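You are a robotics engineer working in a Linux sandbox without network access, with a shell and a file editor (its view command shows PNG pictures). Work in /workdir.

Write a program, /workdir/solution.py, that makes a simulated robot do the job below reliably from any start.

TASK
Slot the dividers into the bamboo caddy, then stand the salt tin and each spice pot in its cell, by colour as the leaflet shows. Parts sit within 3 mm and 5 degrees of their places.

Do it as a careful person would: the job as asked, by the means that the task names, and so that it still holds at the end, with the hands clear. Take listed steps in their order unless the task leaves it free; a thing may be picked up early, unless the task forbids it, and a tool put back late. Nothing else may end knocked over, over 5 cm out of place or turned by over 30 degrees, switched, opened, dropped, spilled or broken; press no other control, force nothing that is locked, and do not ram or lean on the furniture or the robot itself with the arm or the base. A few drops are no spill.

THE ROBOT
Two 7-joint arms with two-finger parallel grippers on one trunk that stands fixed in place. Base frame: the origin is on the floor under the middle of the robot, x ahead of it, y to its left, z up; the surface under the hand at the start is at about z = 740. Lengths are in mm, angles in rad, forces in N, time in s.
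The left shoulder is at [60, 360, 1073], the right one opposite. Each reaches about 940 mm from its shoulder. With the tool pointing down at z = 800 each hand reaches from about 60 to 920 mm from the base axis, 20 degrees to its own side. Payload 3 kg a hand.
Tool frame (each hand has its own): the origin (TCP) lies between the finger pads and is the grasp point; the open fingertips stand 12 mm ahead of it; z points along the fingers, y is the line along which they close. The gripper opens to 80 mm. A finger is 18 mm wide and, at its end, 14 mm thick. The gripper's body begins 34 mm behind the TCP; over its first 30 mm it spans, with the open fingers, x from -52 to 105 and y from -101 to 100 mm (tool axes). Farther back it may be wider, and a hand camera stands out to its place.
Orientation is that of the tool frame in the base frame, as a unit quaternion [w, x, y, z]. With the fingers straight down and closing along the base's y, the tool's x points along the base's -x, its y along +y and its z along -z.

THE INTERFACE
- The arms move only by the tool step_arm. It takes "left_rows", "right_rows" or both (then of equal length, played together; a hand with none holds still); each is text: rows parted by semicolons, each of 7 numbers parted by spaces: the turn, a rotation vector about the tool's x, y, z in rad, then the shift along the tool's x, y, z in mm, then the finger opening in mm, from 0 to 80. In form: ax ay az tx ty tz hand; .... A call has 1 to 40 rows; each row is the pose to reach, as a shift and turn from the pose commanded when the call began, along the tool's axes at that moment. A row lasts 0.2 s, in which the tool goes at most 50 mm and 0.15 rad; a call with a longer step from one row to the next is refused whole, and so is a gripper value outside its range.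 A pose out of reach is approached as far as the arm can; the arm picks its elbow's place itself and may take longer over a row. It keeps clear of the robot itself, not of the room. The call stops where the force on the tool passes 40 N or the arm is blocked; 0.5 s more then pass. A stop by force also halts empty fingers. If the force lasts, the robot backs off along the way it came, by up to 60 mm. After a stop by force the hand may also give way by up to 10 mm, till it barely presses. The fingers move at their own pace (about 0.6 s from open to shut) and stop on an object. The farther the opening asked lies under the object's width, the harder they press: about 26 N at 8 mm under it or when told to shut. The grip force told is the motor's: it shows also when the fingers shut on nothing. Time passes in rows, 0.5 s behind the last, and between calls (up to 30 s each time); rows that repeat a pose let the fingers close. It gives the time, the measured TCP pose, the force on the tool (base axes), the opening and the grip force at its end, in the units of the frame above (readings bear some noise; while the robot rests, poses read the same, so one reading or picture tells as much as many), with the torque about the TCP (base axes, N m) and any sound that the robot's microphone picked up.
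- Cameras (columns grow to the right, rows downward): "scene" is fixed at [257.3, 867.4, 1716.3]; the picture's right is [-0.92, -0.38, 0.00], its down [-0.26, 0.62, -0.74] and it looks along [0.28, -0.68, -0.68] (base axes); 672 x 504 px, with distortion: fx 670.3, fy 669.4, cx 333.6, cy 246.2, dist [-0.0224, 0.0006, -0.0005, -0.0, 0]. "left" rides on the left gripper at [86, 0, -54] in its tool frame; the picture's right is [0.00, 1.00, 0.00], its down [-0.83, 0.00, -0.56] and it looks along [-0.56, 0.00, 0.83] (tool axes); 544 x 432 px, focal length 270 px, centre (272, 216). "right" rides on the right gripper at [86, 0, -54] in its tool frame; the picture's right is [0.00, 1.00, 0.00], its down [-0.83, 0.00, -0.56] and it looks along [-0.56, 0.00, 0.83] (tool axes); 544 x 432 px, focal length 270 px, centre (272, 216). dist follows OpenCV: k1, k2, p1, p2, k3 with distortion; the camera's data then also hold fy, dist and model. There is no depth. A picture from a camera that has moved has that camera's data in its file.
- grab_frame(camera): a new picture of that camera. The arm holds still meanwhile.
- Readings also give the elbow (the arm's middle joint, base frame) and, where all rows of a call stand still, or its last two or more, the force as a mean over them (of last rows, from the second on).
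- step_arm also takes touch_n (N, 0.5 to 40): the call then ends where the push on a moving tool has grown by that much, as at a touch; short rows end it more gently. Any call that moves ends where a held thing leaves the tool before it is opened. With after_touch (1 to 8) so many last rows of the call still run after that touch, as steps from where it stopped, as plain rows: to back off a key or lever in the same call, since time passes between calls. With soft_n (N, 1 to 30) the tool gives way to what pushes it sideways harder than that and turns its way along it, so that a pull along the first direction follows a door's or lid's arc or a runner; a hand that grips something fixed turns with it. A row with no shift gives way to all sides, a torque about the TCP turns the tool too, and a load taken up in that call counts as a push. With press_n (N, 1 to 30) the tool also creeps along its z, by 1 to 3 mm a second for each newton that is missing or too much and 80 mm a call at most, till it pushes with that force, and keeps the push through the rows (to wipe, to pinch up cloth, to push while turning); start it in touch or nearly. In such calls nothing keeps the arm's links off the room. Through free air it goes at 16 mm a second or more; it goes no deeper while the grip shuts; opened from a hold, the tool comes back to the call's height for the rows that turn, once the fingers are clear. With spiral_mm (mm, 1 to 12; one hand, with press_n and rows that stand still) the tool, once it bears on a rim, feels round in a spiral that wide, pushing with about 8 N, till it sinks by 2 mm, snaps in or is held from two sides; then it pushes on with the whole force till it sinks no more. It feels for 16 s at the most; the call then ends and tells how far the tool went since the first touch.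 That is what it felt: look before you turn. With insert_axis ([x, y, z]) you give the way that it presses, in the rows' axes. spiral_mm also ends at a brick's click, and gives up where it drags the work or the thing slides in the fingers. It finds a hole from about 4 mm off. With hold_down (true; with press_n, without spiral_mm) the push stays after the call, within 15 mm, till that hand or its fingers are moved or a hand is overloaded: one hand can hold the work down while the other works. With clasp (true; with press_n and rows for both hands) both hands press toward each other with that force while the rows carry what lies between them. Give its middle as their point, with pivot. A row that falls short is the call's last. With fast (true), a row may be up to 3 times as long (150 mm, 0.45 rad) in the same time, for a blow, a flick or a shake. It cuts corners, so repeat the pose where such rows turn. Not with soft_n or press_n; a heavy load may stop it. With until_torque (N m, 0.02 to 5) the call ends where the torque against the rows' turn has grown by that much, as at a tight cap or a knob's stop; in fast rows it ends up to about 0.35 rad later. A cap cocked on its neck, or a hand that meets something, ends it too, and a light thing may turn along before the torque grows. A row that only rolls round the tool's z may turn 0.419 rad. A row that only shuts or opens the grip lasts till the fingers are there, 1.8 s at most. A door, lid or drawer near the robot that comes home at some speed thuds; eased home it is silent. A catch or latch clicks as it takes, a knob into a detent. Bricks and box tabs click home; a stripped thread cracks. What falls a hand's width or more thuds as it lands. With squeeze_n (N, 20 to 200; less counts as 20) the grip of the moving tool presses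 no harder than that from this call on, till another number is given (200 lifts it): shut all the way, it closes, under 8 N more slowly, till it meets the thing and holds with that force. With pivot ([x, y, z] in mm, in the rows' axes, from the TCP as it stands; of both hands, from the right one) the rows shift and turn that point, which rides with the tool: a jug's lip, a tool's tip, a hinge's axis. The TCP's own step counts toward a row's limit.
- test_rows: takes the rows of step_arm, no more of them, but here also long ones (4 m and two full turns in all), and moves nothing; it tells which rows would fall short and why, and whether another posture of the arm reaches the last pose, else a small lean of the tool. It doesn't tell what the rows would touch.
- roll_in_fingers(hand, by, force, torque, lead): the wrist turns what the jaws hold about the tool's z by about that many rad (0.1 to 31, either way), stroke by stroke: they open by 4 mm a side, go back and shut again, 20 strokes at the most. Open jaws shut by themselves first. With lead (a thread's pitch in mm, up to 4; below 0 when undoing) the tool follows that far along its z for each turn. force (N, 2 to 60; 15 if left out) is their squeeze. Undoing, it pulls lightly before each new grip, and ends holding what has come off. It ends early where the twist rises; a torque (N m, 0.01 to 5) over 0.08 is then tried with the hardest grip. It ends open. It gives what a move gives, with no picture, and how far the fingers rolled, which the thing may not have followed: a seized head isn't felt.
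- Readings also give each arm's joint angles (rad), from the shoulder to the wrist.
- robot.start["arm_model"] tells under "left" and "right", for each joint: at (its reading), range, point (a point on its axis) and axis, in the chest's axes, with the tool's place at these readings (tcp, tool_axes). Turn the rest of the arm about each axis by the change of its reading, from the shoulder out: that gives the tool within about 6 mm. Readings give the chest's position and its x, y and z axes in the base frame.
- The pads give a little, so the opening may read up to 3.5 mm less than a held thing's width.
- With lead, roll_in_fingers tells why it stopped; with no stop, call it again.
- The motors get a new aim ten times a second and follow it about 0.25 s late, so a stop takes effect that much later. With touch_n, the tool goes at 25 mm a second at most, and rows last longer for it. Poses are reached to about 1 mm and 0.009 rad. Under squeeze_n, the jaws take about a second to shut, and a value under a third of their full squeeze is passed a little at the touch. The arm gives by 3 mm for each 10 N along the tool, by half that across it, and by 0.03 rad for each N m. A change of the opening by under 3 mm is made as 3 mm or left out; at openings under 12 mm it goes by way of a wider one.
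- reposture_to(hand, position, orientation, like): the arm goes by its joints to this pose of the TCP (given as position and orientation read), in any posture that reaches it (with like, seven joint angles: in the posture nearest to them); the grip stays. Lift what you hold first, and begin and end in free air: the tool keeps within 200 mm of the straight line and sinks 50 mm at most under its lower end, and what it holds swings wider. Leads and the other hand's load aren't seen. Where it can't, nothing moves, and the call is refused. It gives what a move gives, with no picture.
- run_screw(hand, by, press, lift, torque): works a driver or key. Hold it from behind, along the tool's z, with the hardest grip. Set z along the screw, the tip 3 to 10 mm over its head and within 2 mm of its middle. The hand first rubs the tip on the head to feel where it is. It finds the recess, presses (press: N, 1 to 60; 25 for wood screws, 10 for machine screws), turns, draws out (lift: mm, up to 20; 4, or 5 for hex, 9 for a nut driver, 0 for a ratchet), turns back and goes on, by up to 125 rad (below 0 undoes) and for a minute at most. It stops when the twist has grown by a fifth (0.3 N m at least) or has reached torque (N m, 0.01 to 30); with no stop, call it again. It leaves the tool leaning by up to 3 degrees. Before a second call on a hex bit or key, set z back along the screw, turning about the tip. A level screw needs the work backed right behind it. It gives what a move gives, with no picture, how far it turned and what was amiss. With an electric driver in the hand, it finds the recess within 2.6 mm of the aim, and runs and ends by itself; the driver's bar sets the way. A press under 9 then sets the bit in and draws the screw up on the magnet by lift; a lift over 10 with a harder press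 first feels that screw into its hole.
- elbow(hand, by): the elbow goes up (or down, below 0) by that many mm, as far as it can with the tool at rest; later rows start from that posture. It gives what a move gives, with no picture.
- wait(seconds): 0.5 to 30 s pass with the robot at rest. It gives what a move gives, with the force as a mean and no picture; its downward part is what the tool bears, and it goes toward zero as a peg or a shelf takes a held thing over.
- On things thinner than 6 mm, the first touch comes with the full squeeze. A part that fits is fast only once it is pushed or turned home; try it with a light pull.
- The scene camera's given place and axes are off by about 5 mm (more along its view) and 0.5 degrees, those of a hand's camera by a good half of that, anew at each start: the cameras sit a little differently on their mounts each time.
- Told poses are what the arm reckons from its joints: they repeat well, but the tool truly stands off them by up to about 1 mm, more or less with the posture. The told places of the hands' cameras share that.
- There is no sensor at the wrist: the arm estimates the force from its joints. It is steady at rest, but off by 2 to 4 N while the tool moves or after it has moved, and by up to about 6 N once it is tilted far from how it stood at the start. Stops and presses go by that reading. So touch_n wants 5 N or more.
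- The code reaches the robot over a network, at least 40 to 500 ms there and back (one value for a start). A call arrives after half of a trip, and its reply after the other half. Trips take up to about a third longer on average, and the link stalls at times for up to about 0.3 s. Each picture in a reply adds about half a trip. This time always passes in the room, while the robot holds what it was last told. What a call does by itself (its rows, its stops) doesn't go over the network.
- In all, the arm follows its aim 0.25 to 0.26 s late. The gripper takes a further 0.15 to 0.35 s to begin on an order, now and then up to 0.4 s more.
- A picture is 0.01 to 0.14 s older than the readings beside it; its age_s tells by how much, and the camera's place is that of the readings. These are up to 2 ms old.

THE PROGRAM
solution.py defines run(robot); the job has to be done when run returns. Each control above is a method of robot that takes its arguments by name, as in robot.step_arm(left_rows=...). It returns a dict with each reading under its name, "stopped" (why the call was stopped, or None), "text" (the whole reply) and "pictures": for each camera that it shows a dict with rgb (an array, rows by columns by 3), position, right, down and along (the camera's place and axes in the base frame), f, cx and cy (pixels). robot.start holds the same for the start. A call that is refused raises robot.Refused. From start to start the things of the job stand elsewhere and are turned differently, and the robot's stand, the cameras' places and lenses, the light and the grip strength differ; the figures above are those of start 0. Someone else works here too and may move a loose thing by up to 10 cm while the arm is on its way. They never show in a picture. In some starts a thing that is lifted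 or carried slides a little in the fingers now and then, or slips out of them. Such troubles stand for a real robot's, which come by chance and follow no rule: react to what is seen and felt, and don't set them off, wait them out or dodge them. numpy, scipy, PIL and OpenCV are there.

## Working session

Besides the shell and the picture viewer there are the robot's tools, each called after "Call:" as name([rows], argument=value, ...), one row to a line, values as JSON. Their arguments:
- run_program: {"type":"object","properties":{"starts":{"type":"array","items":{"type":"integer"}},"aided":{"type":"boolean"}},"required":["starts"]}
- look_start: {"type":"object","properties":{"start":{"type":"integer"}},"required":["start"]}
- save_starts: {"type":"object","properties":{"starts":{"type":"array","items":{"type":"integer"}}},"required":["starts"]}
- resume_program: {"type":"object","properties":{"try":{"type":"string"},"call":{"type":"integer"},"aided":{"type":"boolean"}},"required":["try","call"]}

Start 0 reads:
t: 0.0
left_position: [486.1, 205.1, 1089.6]
left_orientation: [-0.001, -0.001, 1.0, 0.0]
left_contact_force: [0.0, 0.0, 0.0]
left_ft_torque: [0.0, 0.0, 0.0]
left_grip_width: 80.0
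left_grasp_force: 0.0
left_joint angles: [0.187, -0.3, 0.152, 2.342, 0.051, 1.098, 0.309]
left_elbow: [41.9, 350.9, 1399.1]
right_position: [487.9, -292.1, 1051.3]
right_orientation: [0.0, 0.0, 1.0, 0.0]
right_contact_force: [0.0, 0.0, 0.0]
right_ft_torque: [0.0, 0.0, 0.0]
right_grip_width: 80.0
right_grasp_force: 0.0
right_joint angles: [0.073, -0.321, 0.08, 2.47, 0.03, 0.993, 0.133]
right_elbow: [38.0, -354.9, 1398.9]
chest position: [0.0, 0.0, 1073.0]
chest axes: [[1.0, 0.0, 0.0], [0.0, 1.0, 0.0], [0.0, 0.0, 1.0]]
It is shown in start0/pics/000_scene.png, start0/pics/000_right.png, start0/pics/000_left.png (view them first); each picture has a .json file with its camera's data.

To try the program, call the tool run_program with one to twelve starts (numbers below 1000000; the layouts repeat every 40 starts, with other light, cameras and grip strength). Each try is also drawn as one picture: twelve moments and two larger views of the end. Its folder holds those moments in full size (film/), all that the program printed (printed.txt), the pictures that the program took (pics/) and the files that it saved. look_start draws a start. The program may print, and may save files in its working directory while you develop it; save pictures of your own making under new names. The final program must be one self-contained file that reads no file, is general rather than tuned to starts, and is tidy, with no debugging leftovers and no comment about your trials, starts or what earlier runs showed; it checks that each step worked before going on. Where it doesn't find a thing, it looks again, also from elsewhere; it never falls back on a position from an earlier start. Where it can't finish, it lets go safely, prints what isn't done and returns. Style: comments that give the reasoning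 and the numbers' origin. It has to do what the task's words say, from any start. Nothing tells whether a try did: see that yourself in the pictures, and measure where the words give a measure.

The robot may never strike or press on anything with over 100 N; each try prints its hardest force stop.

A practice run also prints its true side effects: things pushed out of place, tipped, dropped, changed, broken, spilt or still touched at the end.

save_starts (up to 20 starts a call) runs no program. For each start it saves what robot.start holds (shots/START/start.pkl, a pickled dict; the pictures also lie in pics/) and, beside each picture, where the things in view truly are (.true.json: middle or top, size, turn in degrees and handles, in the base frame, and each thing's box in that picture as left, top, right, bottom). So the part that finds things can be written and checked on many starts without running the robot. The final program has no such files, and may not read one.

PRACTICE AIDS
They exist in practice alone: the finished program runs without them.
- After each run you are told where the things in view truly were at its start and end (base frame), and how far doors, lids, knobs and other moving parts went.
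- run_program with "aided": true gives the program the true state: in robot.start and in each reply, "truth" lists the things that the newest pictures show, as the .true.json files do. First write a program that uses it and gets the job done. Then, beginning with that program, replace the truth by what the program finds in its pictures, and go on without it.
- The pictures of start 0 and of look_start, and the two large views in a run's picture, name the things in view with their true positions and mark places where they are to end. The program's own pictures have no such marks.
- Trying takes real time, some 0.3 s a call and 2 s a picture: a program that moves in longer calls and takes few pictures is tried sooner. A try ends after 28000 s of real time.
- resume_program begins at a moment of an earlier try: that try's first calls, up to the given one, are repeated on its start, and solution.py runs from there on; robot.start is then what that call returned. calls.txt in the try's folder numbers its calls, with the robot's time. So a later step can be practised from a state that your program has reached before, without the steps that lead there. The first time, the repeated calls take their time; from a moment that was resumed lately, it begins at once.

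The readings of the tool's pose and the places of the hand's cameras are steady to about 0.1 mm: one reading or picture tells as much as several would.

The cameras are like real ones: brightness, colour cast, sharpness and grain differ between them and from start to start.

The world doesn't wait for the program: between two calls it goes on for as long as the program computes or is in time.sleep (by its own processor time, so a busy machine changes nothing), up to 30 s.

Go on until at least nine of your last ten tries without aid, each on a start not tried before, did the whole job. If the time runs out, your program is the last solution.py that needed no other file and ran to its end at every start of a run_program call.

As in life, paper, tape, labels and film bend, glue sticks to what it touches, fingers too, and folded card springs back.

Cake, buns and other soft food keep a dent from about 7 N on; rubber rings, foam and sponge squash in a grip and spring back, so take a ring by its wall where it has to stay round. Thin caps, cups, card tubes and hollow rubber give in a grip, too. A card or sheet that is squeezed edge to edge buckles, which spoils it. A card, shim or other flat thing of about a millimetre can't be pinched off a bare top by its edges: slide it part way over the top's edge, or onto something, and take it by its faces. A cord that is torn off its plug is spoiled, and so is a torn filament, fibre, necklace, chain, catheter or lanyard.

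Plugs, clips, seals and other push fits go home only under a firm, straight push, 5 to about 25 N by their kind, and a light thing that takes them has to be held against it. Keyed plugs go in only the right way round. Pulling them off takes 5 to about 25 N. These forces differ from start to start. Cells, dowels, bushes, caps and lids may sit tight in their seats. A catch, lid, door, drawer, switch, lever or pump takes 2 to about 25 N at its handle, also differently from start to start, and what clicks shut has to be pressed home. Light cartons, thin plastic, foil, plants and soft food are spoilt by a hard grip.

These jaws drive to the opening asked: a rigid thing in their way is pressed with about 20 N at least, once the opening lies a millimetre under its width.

```bash
cd /workdir; ls -laR . | head -50; cat start0/pics/*.json; nproc; free -g; python3 -c "import numpy, scipy, cv2, PIL, sys; print(sys.version, numpy.__version__, scipy.__version__, cv2.__version__, PIL.__version__)"
```

```text
.:
total 16
drwxr-xr-x  4 agent agent 4096 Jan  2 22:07 .
drwxr-xr-x 22 root  root  4096 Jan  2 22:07 ..
drwxr-xr-x  2 agent agent 4096 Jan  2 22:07 pics
drwxr-xr-x  3 agent agent 4096 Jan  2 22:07 start0

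./pics:
total 8
drwxr-xr-x 2 agent agent 4096 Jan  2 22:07 .
drwxr-xr-x 4 agent agent 4096 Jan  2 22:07 ..

./start0:
total 12
drwxr-xr-x 3 agent agent 4096 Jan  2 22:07 .
drwxr-xr-x 4 agent agent 4096 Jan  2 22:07 ..
drwxr-xr-x 2 agent agent 4096 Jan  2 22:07 pics

./start0/pics:
total 1180
drwxr-xr-x 2 agent agent   4096 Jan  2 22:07 .
drwxr-xr-x 3 agent agent   4096 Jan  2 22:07 ..
-rw-r--r-- 1 agent agent    193 Jan  1  1970 000_left.json
-rw-r--r-- 1 agent agent 328710 Jan  1  1970 000_left.png
-rw-r--r-- 1 agent agent    196 Jan  1  1970 000_right.json
-rw-r--r-- 1 agent agent 300701 Jan  1  1970 000_right.png
-rw-r--r-- 1 agent agent    273 Jan  1  1970 000_scene.json
-rw-r--r-- 1 agent agent 549263 Jan  1  1970 000_scene.png
{"position": [400.9, 204.2, 1145.1], "right": [-0.0024, 1.0, -0.0025], "down": [0.8278, 0.0034, 0.561], "along": [0.561, -0.0007, -0.8278], "f": 270.5, "cx": 272.0, "cy": 216.0, "age_s": 0.034}{"position": [401.3, -292.7, 1104.4], "right": [-0.0007, 1.0, -0.0024], "down": [0.8271, 0.0019, 0.5621], "along": [0.5621, -0.0016, -0.8271], "f": 270.5, "cx": 272.0, "cy": 216.0, "age_s": 0.027}{"position": [257.3, 867.4, 1716.3], "right": [-0.9238, -0.3828, 0.0], "down": [-0.2584, 0.6236, -0.7378], "along": [0.2825, -0.6816, -0.675], "f": 670.3, "cx": 333.6, "cy": 246.2, "fy": 669.4, "dist": [-0.0224, 0.0006, -0.0005, -0.0, 0], "model": "radial", "age_s": 0.099}2
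               total        used        free      shared  buff/cache   available
Mem:               3           0           3           0           0           3
Swap:              0           0           0
3.13.15 (main, Aug  5 2026, 12:25:43) [GCC 15.3.0] 2.3.5 1.16.1 4.12.0 12.3.0
```

View /workdir/start0/pics/000_scene.png

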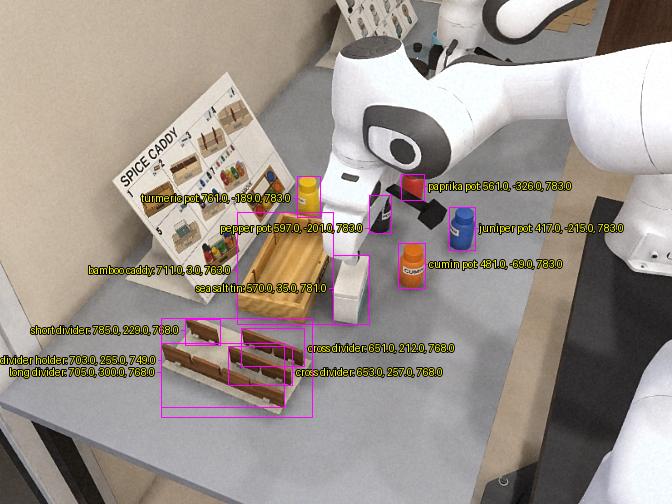

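View /workdir/start0/pics/000_left.png

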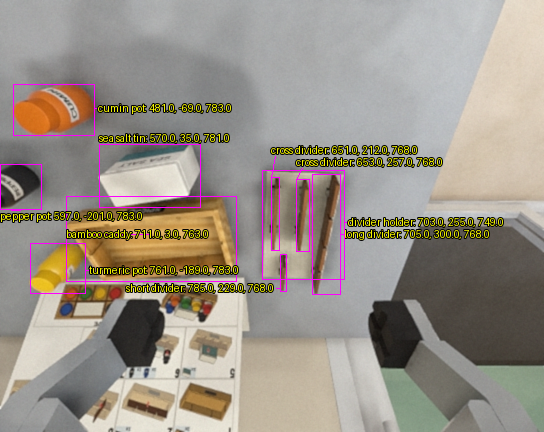

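View /workdir/start0/pics/000_right.png

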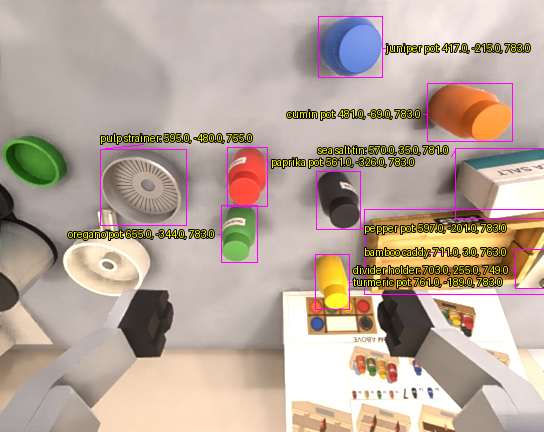

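Call:
save_starts(starts=[0,1,2,3,4,5,6,7,8,9,10,11,12,13,14,15,16,17,18,19])

```text
shots/0: start.pkl, pics/000_scene.true.json, pics/000_right.true.json, pics/000_left.true.json
shots/1: start.pkl, pics/000_scene.true.json, pics/000_right.true.json, pics/000_left.true.json
shots/2: start.pkl, pics/000_scene.true.json, pics/000_right.true.json, pics/000_left.true.json
shots/3: start.pkl, pics/000_scene.true.json, pics/000_right.true.json, pics/000_left.true.json
shots/4: start.pkl, pics/000_scene.true.json, pics/000_right.true.json, pics/000_left.true.json
shots/5: start.pkl, pics/000_scene.true.json, pics/000_right.true.json, pics/000_left.true.json
shots/6: start.pkl, pics/000_scene.true.json, pics/000_right.true.json, pics/000_left.true.json
shots/7: start.pkl, pics/000_scene.true.json, pics/000_right.true.json, pics/000_left.true.json
shots/8: start.pkl, pics/000_scene.true.json, pics/000_right.true.json, pics/000_left.true.json
shots/9: start.pkl, pics/000_scene.true.json, pics/000_right.true.json, pics/000_left.true.json
shots/10: start.pkl, pics/000_scene.true.json, pics/000_right.true.json, pics/000_left.true.json
shots/11: start.pkl, pics/000_scene.true.json, pics/000_right.true.json, pics/000_left.true.json
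shots/12: start.pkl, pics/000_scene.true.json, pics/000_right.true.json, pics/000_left.true.json
shots/13: start.pkl, pics/000_scene.true.json, pics/000_right.true.json, pics/000_left.true.json
shots/14: start.pkl, pics/000_scene.true.json, pics/000_right.true.json, pics/000_left.true.json
shots/15: start.pkl, pics/000_scene.true.json, pics/000_right.true.json, pics/000_left.true.json
shots/16: start.pkl, pics/000_scene.true.json, pics/000_right.true.json, pics/000_left.true.json
shots/17: start.pkl, pics/000_scene.true.json, pics/000_right.true.json, pics/000_left.true.json
shots/18: start.pkl, pics/000_scene.true.json, pics/000_right.true.json, pics/000_left.true.json
shots/19: start.pkl, pics/000_scene.true.json, pics/000_right.true.json, pics/000_left.true.json
```

Call:
look_start(start=1)

```text
t: 0.0
left_position: [469.6, 246.7, 1058.3]
left_orientation: [0.0, 0.0, 1.0, 0.0]
left_contact_force: [0.0, 0.0, 0.0]
left_ft_torque: [0.0, 0.0, 0.0]
left_grip_width: 80.0
left_grasp_force: 0.0
left_joint angles: [0.115, -0.36, 0.148, 2.482, 0.061, 1.016, 0.222]
left_elbow: [24.1, 352.2, 1396.8]
right_position: [499.3, -145.0, 1065.8]
right_orientation: [-0.001, 0.0, 1.0, 0.0]
right_contact_force: [0.0, 0.0, 0.0]
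right_ft_torque: [0.0, 0.0, 0.0]
right_grip_width: 80.0
right_grasp_force: 0.0
right_joint angles: [0.354, -0.168, 0.098, 2.274, 0.019, 1.035, 0.442]
right_elbow: [83.9, -343.2, 1397.9]
chest position: [-0.0, 0.1, 1073.2]
chest axes: [[1.0, 0.0, 0.0], [0.0, 1.0, 0.0], [0.0, 0.0, 1.0]]
pictures: runs/002_start1/pics/000_scene.png, runs/002_start1/pics/000_right.png, runs/002_start1/pics/000_left.png
```

```bash
cd /workdir; ls shots/0 shots/0/pics; cat shots/0/pics/000_scene.true.json; echo; python3 -c "
import pickle
s=pickle.load(open('shots/0/start.pkl','rb'))
for k,v in s.items():
    if k=='pictures':
        for c,p in v.items(): print(c,{a:(b.shape if hasattr(b,'shape') and b.ndim>1 else b) for a,b in p.items()})
    else: print(k,repr(v))
"
```

```text
shots/0:
pics
start.pkl

shots/0/pics:
000_left.json
000_left.png
000_left.true.json
000_right.json
000_right.png
000_right.true.json
000_scene.json
000_scene.png
000_scene.true.json
{"time_s": 0.0, "things": [{"name": "bamboo caddy", "centre": [711.0, 3.0, 763.0], "size": [254.0, 134.0, 46.0], "yaw": -83.0, "tilt": 0, "foot_top_z": [740.0, 786.0], "box": [237, 212, 333, 324]}, {"name": "long divider", "centre": [705.0, 300.0, 768.0], "size": [241.0, 6.0, 40.0], "yaw": -2.0, "tilt": 0, "foot_top_z": [748.0, 788.0], "box": [161, 343, 284, 407]}, {"name": "cross divider", "centre": [653.0, 257.0, 768.0], "size": [121.0, 6.0, 40.0], "yaw": -2.0, "tilt": 0, "foot_top_z": [748.0, 788.0], "box": [228, 346, 292, 385]}, {"name": "cross divider", "centre": [651.0, 212.0, 768.0], "size": [121.0, 6.0, 40.0], "yaw": -2.0, "tilt": 0, "foot_top_z": [748.0, 788.0], "box": [241, 328, 304, 366]}, {"name": "short divider", "centre": [785.0, 229.0, 768.0], "size": [64.0, 6.0, 40.0], "yaw": -2.0, "tilt": 0, "foot_top_z": [748.0, 788.0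], "box": [185, 319, 220, 345]}, {"name": "paprika pot", "centre": [561.0, -326.0, 783.0], "size": [50.0, 50.0, 86.0], "yaw": -31.0, "tilt": 0, "foot_top_z": [740.0, 826.0], "box": [401, 174, 424, 200]}, {"name": "turmeric pot", "centre": [761.0, -189.0, 783.0], "size": [50.0, 50.0, 86.0], "yaw": 133.0, "tilt": 0, "foot_top_z": [740.0, 826.0], "box": [297, 176, 320, 217]}, {"name": "oregano pot", "centre": [655.0, -344.0, 783.0], "size": [50.0, 50.0, 86.0], "yaw": -58.0, "tilt": 0, "foot_top_z": [740.0, 826.0]}, {"name": "cumin pot", "centre": [481.0, -69.0, 783.0], "size": [50.0, 50.0, 86.0], "yaw": -150.0, "tilt": 0, "foot_top_z": [740.0, 826.0], "box": [398, 243, 425, 288]}, {"name": "pepper pot", "centre": [597.0, -201.0, 783.0], "size": [50.0, 50.0, 86.0], "yaw": -146.0, "tilt": 0, "foot_top_z": [740.0, 826.0], "box": [369, 195, 391, 233]}, {"name": "juniper pot", "centre": [417.0, -215.0, 783.0], "size": [50.0, 50.0, 86.0], "yaw": 118.0, "tilt": 0, "foot_top_z": [740.0, 826.0], "box": [449, 207, 475, 250]}, {"name": "sea salt tin", "centre": [570.0, 35.0, 781.0], "size": [109.0, 49.0, 82.0], "yaw": 100.0, "tilt": 0, "foot_top_z": [740.0, 822.0], "box": [333, 255, 369, 324]}, {"name": "pulp strainer", "centre": [595.0, -480.0, 755.0], "size": [112.0, 112.0, 30.0], "yaw": -90.0, "tilt": 0, "foot_top_z": [740.0, 770.0]}, {"name": "divider holder", "centre": [703.0, 255.0, 749.0], "size": [124.0, 240.0, 18.0], "yaw": -92.0, "tilt": 0, "foot_top_z": [740.0, 758.0], "box": [161, 318, 312, 417]}]}
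stopped None
text 't: 0.0\nleft_position: [486.1, 205.1, 1089.6]\nleft_orientation: [-0.001, -0.001, 1.0, 0.0]\nleft_contact_force: [0.0, 0.0, 0.0]\nleft_ft_torque: [0.0, 0.0, 0.0]\nleft_grip_width: 80.0\nleft_grasp_force: 0.0\nleft_joint angles: [0.187, -0.3, 0.152, 2.342, 0.051, 1.098, 0.309]\nleft_elbow: [41.9, 350.9, 1399.1]\nright_position: [487.9, -292.1, 1051.3]\nright_orientation: [0.0, 0.0, 1.0, 0.0]\nright_contact_force: [0.0, 0.0, 0.0]\nright_ft_torque: [0.0, 0.0, 0.0]\nright_grip_width: 80.0\nright_grasp_force: 0.0\nright_joint angles: [0.073, -0.321, 0.08, 2.47, 0.03, 0.993, 0.133]\nright_elbow: [38.0, -354.9, 1398.9]\nchest position: [0.0, 0.0, 1073.0]\nchest axes: [[1.0, 0.0, 0.0], [0.0, 1.0, 0.0], [0.0, 0.0, 1.0]]'
t 0.0
left_position [486.1, 205.1, 1089.6]
left_orientation [-0.001, -0.001, 1.0, 0.0]
left_contact_force [0.0, 0.0, 0.0]
left_ft_torque [0.0, 0.0, 0.0]
left_grip_width 80.0
left_grasp_force 0.0
left_joint angles [0.187, -0.3, 0.152, 2.342, 0.051, 1.098, 0.309]
left_elbow [41.9, 350.9, 1399.1]
right_position [487.9, -292.1, 1051.3]
right_orientation [0.0, 0.0, 1.0, 0.0]
right_contact_force [0.0, 0.0, 0.0]
right_ft_torque [0.0, 0.0, 0.0]
right_grip_width 80.0
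right_grasp_force 0.0
right_joint angles [0.073, -0.321, 0.08, 2.47, 0.03, 0.993, 0.133]
right_elbow [38.0, -354.9, 1398.9]
chest position [0.0, 0.0, 1073.0]
chest axes [[1.0, 0.0, 0.0], [0.0, 1.0, 0.0], [0.0, 0.0, 1.0]]
scene {'position': array([ 257.3,  867.4, 1716.3]), 'right': array([-0.9238, -0.3828,  0.    ]), 'down': array([-0.2584,  0.6236, -0.7378]), 'along': array([ 0.2825, -0.6816, -0.675 ]), 'f': 670.3, 'cx': 333.6, 'cy': 246.2, 'fy': 669.4, 'dist': array([-0.0224,  0.0006, -0.0005, -0.    ,  0.    ]), 'model': 'radial', 'age_s': 0.099, 'rgb': (504, 672, 3)}
right {'position': array([ 401.3, -292.7, 1104.4]), 'right': array([-7.0e-04,  1.0e+00, -2.4e-03]), 'down': array([0.8271, 0.0019, 0.5621]), 'along': array([ 0.5621, -0.0016, -0.8271]), 'f': 270.5, 'cx': 272.0, 'cy': 216.0, 'age_s': 0.027, 'rgb': (432, 544, 3)}
left {'position': array([ 400.9,  204.2, 1145.1]), 'right': array([-0.0024,  1.    , -0.0025]), 'down': array([0.8278, 0.0034, 0.561 ]), 'along': array([ 5.610e-01, -7.000e-04, -8.278e-01]), 'f': 270.5, 'cx': 272.0, 'cy': 216.0, 'age_s': 0.034, 'rgb': (432, 544, 3)}
arm_model {'left': {'at': [0.1864, -0.30037, 0.15115, 2.34293, 0.05079, 1.09729, 0.30962], 'range': [[-2.86234, 2.86234], [-1.72788, 1.72788], [-2.86234, 2.86234], [0.10472, 3.03687], [-2.86234, 2.86234], [-0.57596, 3.12414], [-3.64774, 2.07694]], 'point': [[60.0, 360.0, 0.0], [60.0, 360.0, 0.0], [-31.9, 377.3, 301.9], [42.4, 350.7, 326.0], [402.5, 231.8, 223.8], [402.5, 231.8, 223.8], [486.2, 205.1, 116.7]], 'axis': [[0.0, 0.0, -1.0], [0.1854, 0.9827, 0.0], [0.2908, -0.0549, -0.9552], [0.3246, 0.9448, 0.0445], [-0.8476, 0.2697, 0.4569], [0.3029, 0.953, -0.0006], [0.0012, 0.0002, 1.0]], 'slides': [False, False, False, False, False, False, False], 'tcp': [486.1, 205.1, 16.7], 'tool_axes':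 [[-1.0, -0.0018, 0.0012], [-0.0018, 1.0, -0.0002], [-0.0012, -0.0002, -1.0]]}, 'right': {'at': [0.074, -0.32184, 0.08011, 2.46912, 0.03019, 0.99397, 0.13317], 'range': [[-2.86234, 2.86234], [-1.72788, 1.72788], [-2.86234, 2.86234], [0.10472, 3.03687], [-2.86234, 2.86234], [-0.57596, 3.12414], [-3.64774, 2.07694]], 'point': [[60.0, -360.0, 0.0], [60.0, -360.0, 0.0], [-39.7, -367.4, 299.8], [37.6, -355.0, 325.8], [400.8, -303.8, 185.4], [400.8, -303.8, 185.4], [488.0, -292.1, 78.3]], 'axis': [[0.0, 0.0, 1.0], [-0.0739, 0.9973, 0.0], [-0.3155, -0.0234, 0.9486], [-0.1493, 0.9885, -0.0253], [0.8306, 0.1115, -0.5457], [-0.1331, 0.9911, 0.0], [-0.0003, -0.0001, -1.0]], 'slides': [False, False, False, False, False, False, False], 'tcp': [488.0, -292.1, -21.7], 'tool_axes': [[-1.0, -0.0003, 0.0003], [-0.0003, 1.0, -0.0001], [-0.0003, -0.0001, -1.0]]}}
```

View /workdir/runs/002_start1/pics/000_scene.png

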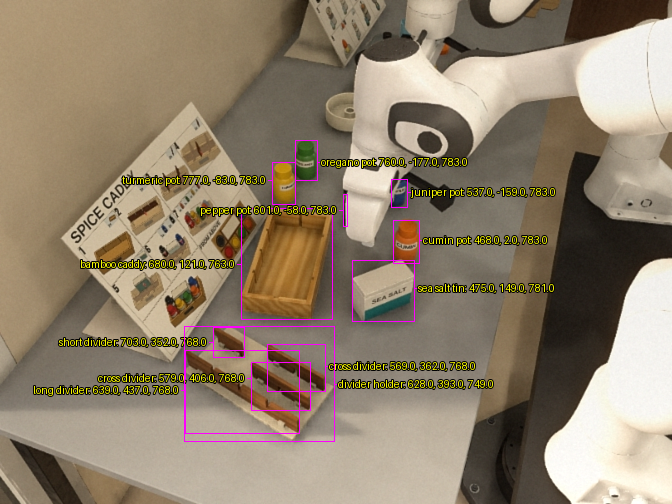

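Call:
save_starts(starts=[20,21,22,23,24,25,26,27,28,29,30,31,32,33,34,35,36,37,38,39])

```text
shots/20: start.pkl, pics/000_scene.true.json, pics/000_right.true.json, pics/000_left.true.json
shots/21: start.pkl, pics/000_scene.true.json, pics/000_right.true.json, pics/000_left.true.json
shots/22: start.pkl, pics/000_scene.true.json, pics/000_right.true.json, pics/000_left.true.json
shots/23: start.pkl, pics/000_scene.true.json, pics/000_right.true.json, pics/000_left.true.json
shots/24: start.pkl, pics/000_scene.true.json, pics/000_right.true.json, pics/000_left.true.json
shots/25: start.pkl, pics/000_scene.true.json, pics/000_right.true.json, pics/000_left.true.json
shots/26: start.pkl, pics/000_scene.true.json, pics/000_right.true.json, pics/000_left.true.json
shots/27: start.pkl, pics/000_scene.true.json, pics/000_right.true.json, pics/000_left.true.json
shots/28: start.pkl, pics/000_scene.true.json, pics/000_right.true.json, pics/000_left.true.json
shots/29: start.pkl, pics/000_scene.true.json, pics/000_right.true.json, pics/000_left.true.json
shots/30: start.pkl, pics/000_scene.true.json, pics/000_right.true.json, pics/000_left.true.json
shots/31: start.pkl, pics/000_scene.true.json, pics/000_right.true.json, pics/000_left.true.json
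shots/32: start.pkl, pics/000_scene.true.json, pics/000_right.true.json, pics/000_left.true.json
shots/33: start.pkl, pics/000_scene.true.json, pics/000_right.true.json, pics/000_left.true.json
shots/34: start.pkl, pics/000_scene.true.json, pics/000_right.true.json, pics/000_left.true.json
shots/35: start.pkl, pics/000_scene.true.json, pics/000_right.true.json, pics/000_left.true.json
shots/36: start.pkl, pics/000_scene.true.json, pics/000_right.true.json, pics/000_left.true.json
shots/37: start.pkl, pics/000_scene.true.json, pics/000_right.true.json, pics/000_left.true.json
shots/38: start.pkl, pics/000_scene.true.json, pics/000_right.true.json, pics/000_left.true.json
shots/39: start.pkl, pics/000_scene.true.json, pics/000_right.true.json, pics/000_left.true.json
```

```bash
cd /workdir; cat > tab.py <<'E'
import json,glob,pickle,numpy as np
for s in range(40):
    th={}
    for c in ['scene','left','right']:
        d=json.load(open(f'shots/{s}/pics/000_{c}.true.json'))
        for t in d['things']:
            th[(t['name'],tuple(t['centre']))]=t
    st=pickle.load(open(f'shots/{s}/start.pkl','rb'))
    print(s,'L',st['left_position'],'R',st['right_position'],'cam',st['scene']['position'],st['chest position'])
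    print('   ','; '.join(f"{t['name'].replace(' pot','').replace(' divider','D')} {int(t['centre'][0])},{int(t['centre'][1])},{int(t['foot_top_z'][0])} y{int(t['yaw'])}" for t in th.values()))
    sizes={t['name']:t['size'] for t in th.values()}
    if s<5: print(sizes)
E
python3 tab.py
python3 - <<'E'
import pickle,cv2,numpy as np
ims=[pickle.load(open(f'/workdir/shots/{s}/start.pkl','rb'))['scene']['rgb'] for s in range(12)]
m=np.vstack([np.hstack(ims[i*3:i*3+3]) for i in range(4)])
cv2.imwrite('/workdir/pics/m1.png',m[...,::-1])
E
```

```text
Traceback (most recent call last):
  File "/workdir/tab.py", line 9, in <module>
    print(s,'L',st['left_position'],'R',st['right_position'],'cam',st['scene']['position'],st['chest position'])
                                                                   ~~^^^^^^^^^
KeyError: 'scene'
Traceback (most recent call last):
  File "<stdin>", line 2, in <module>
KeyError: 'scene'
```

View /workdir/pics/m1.png

```text
The path /workdir/pics/m1.png does not exist. Please provide a valid path.
```

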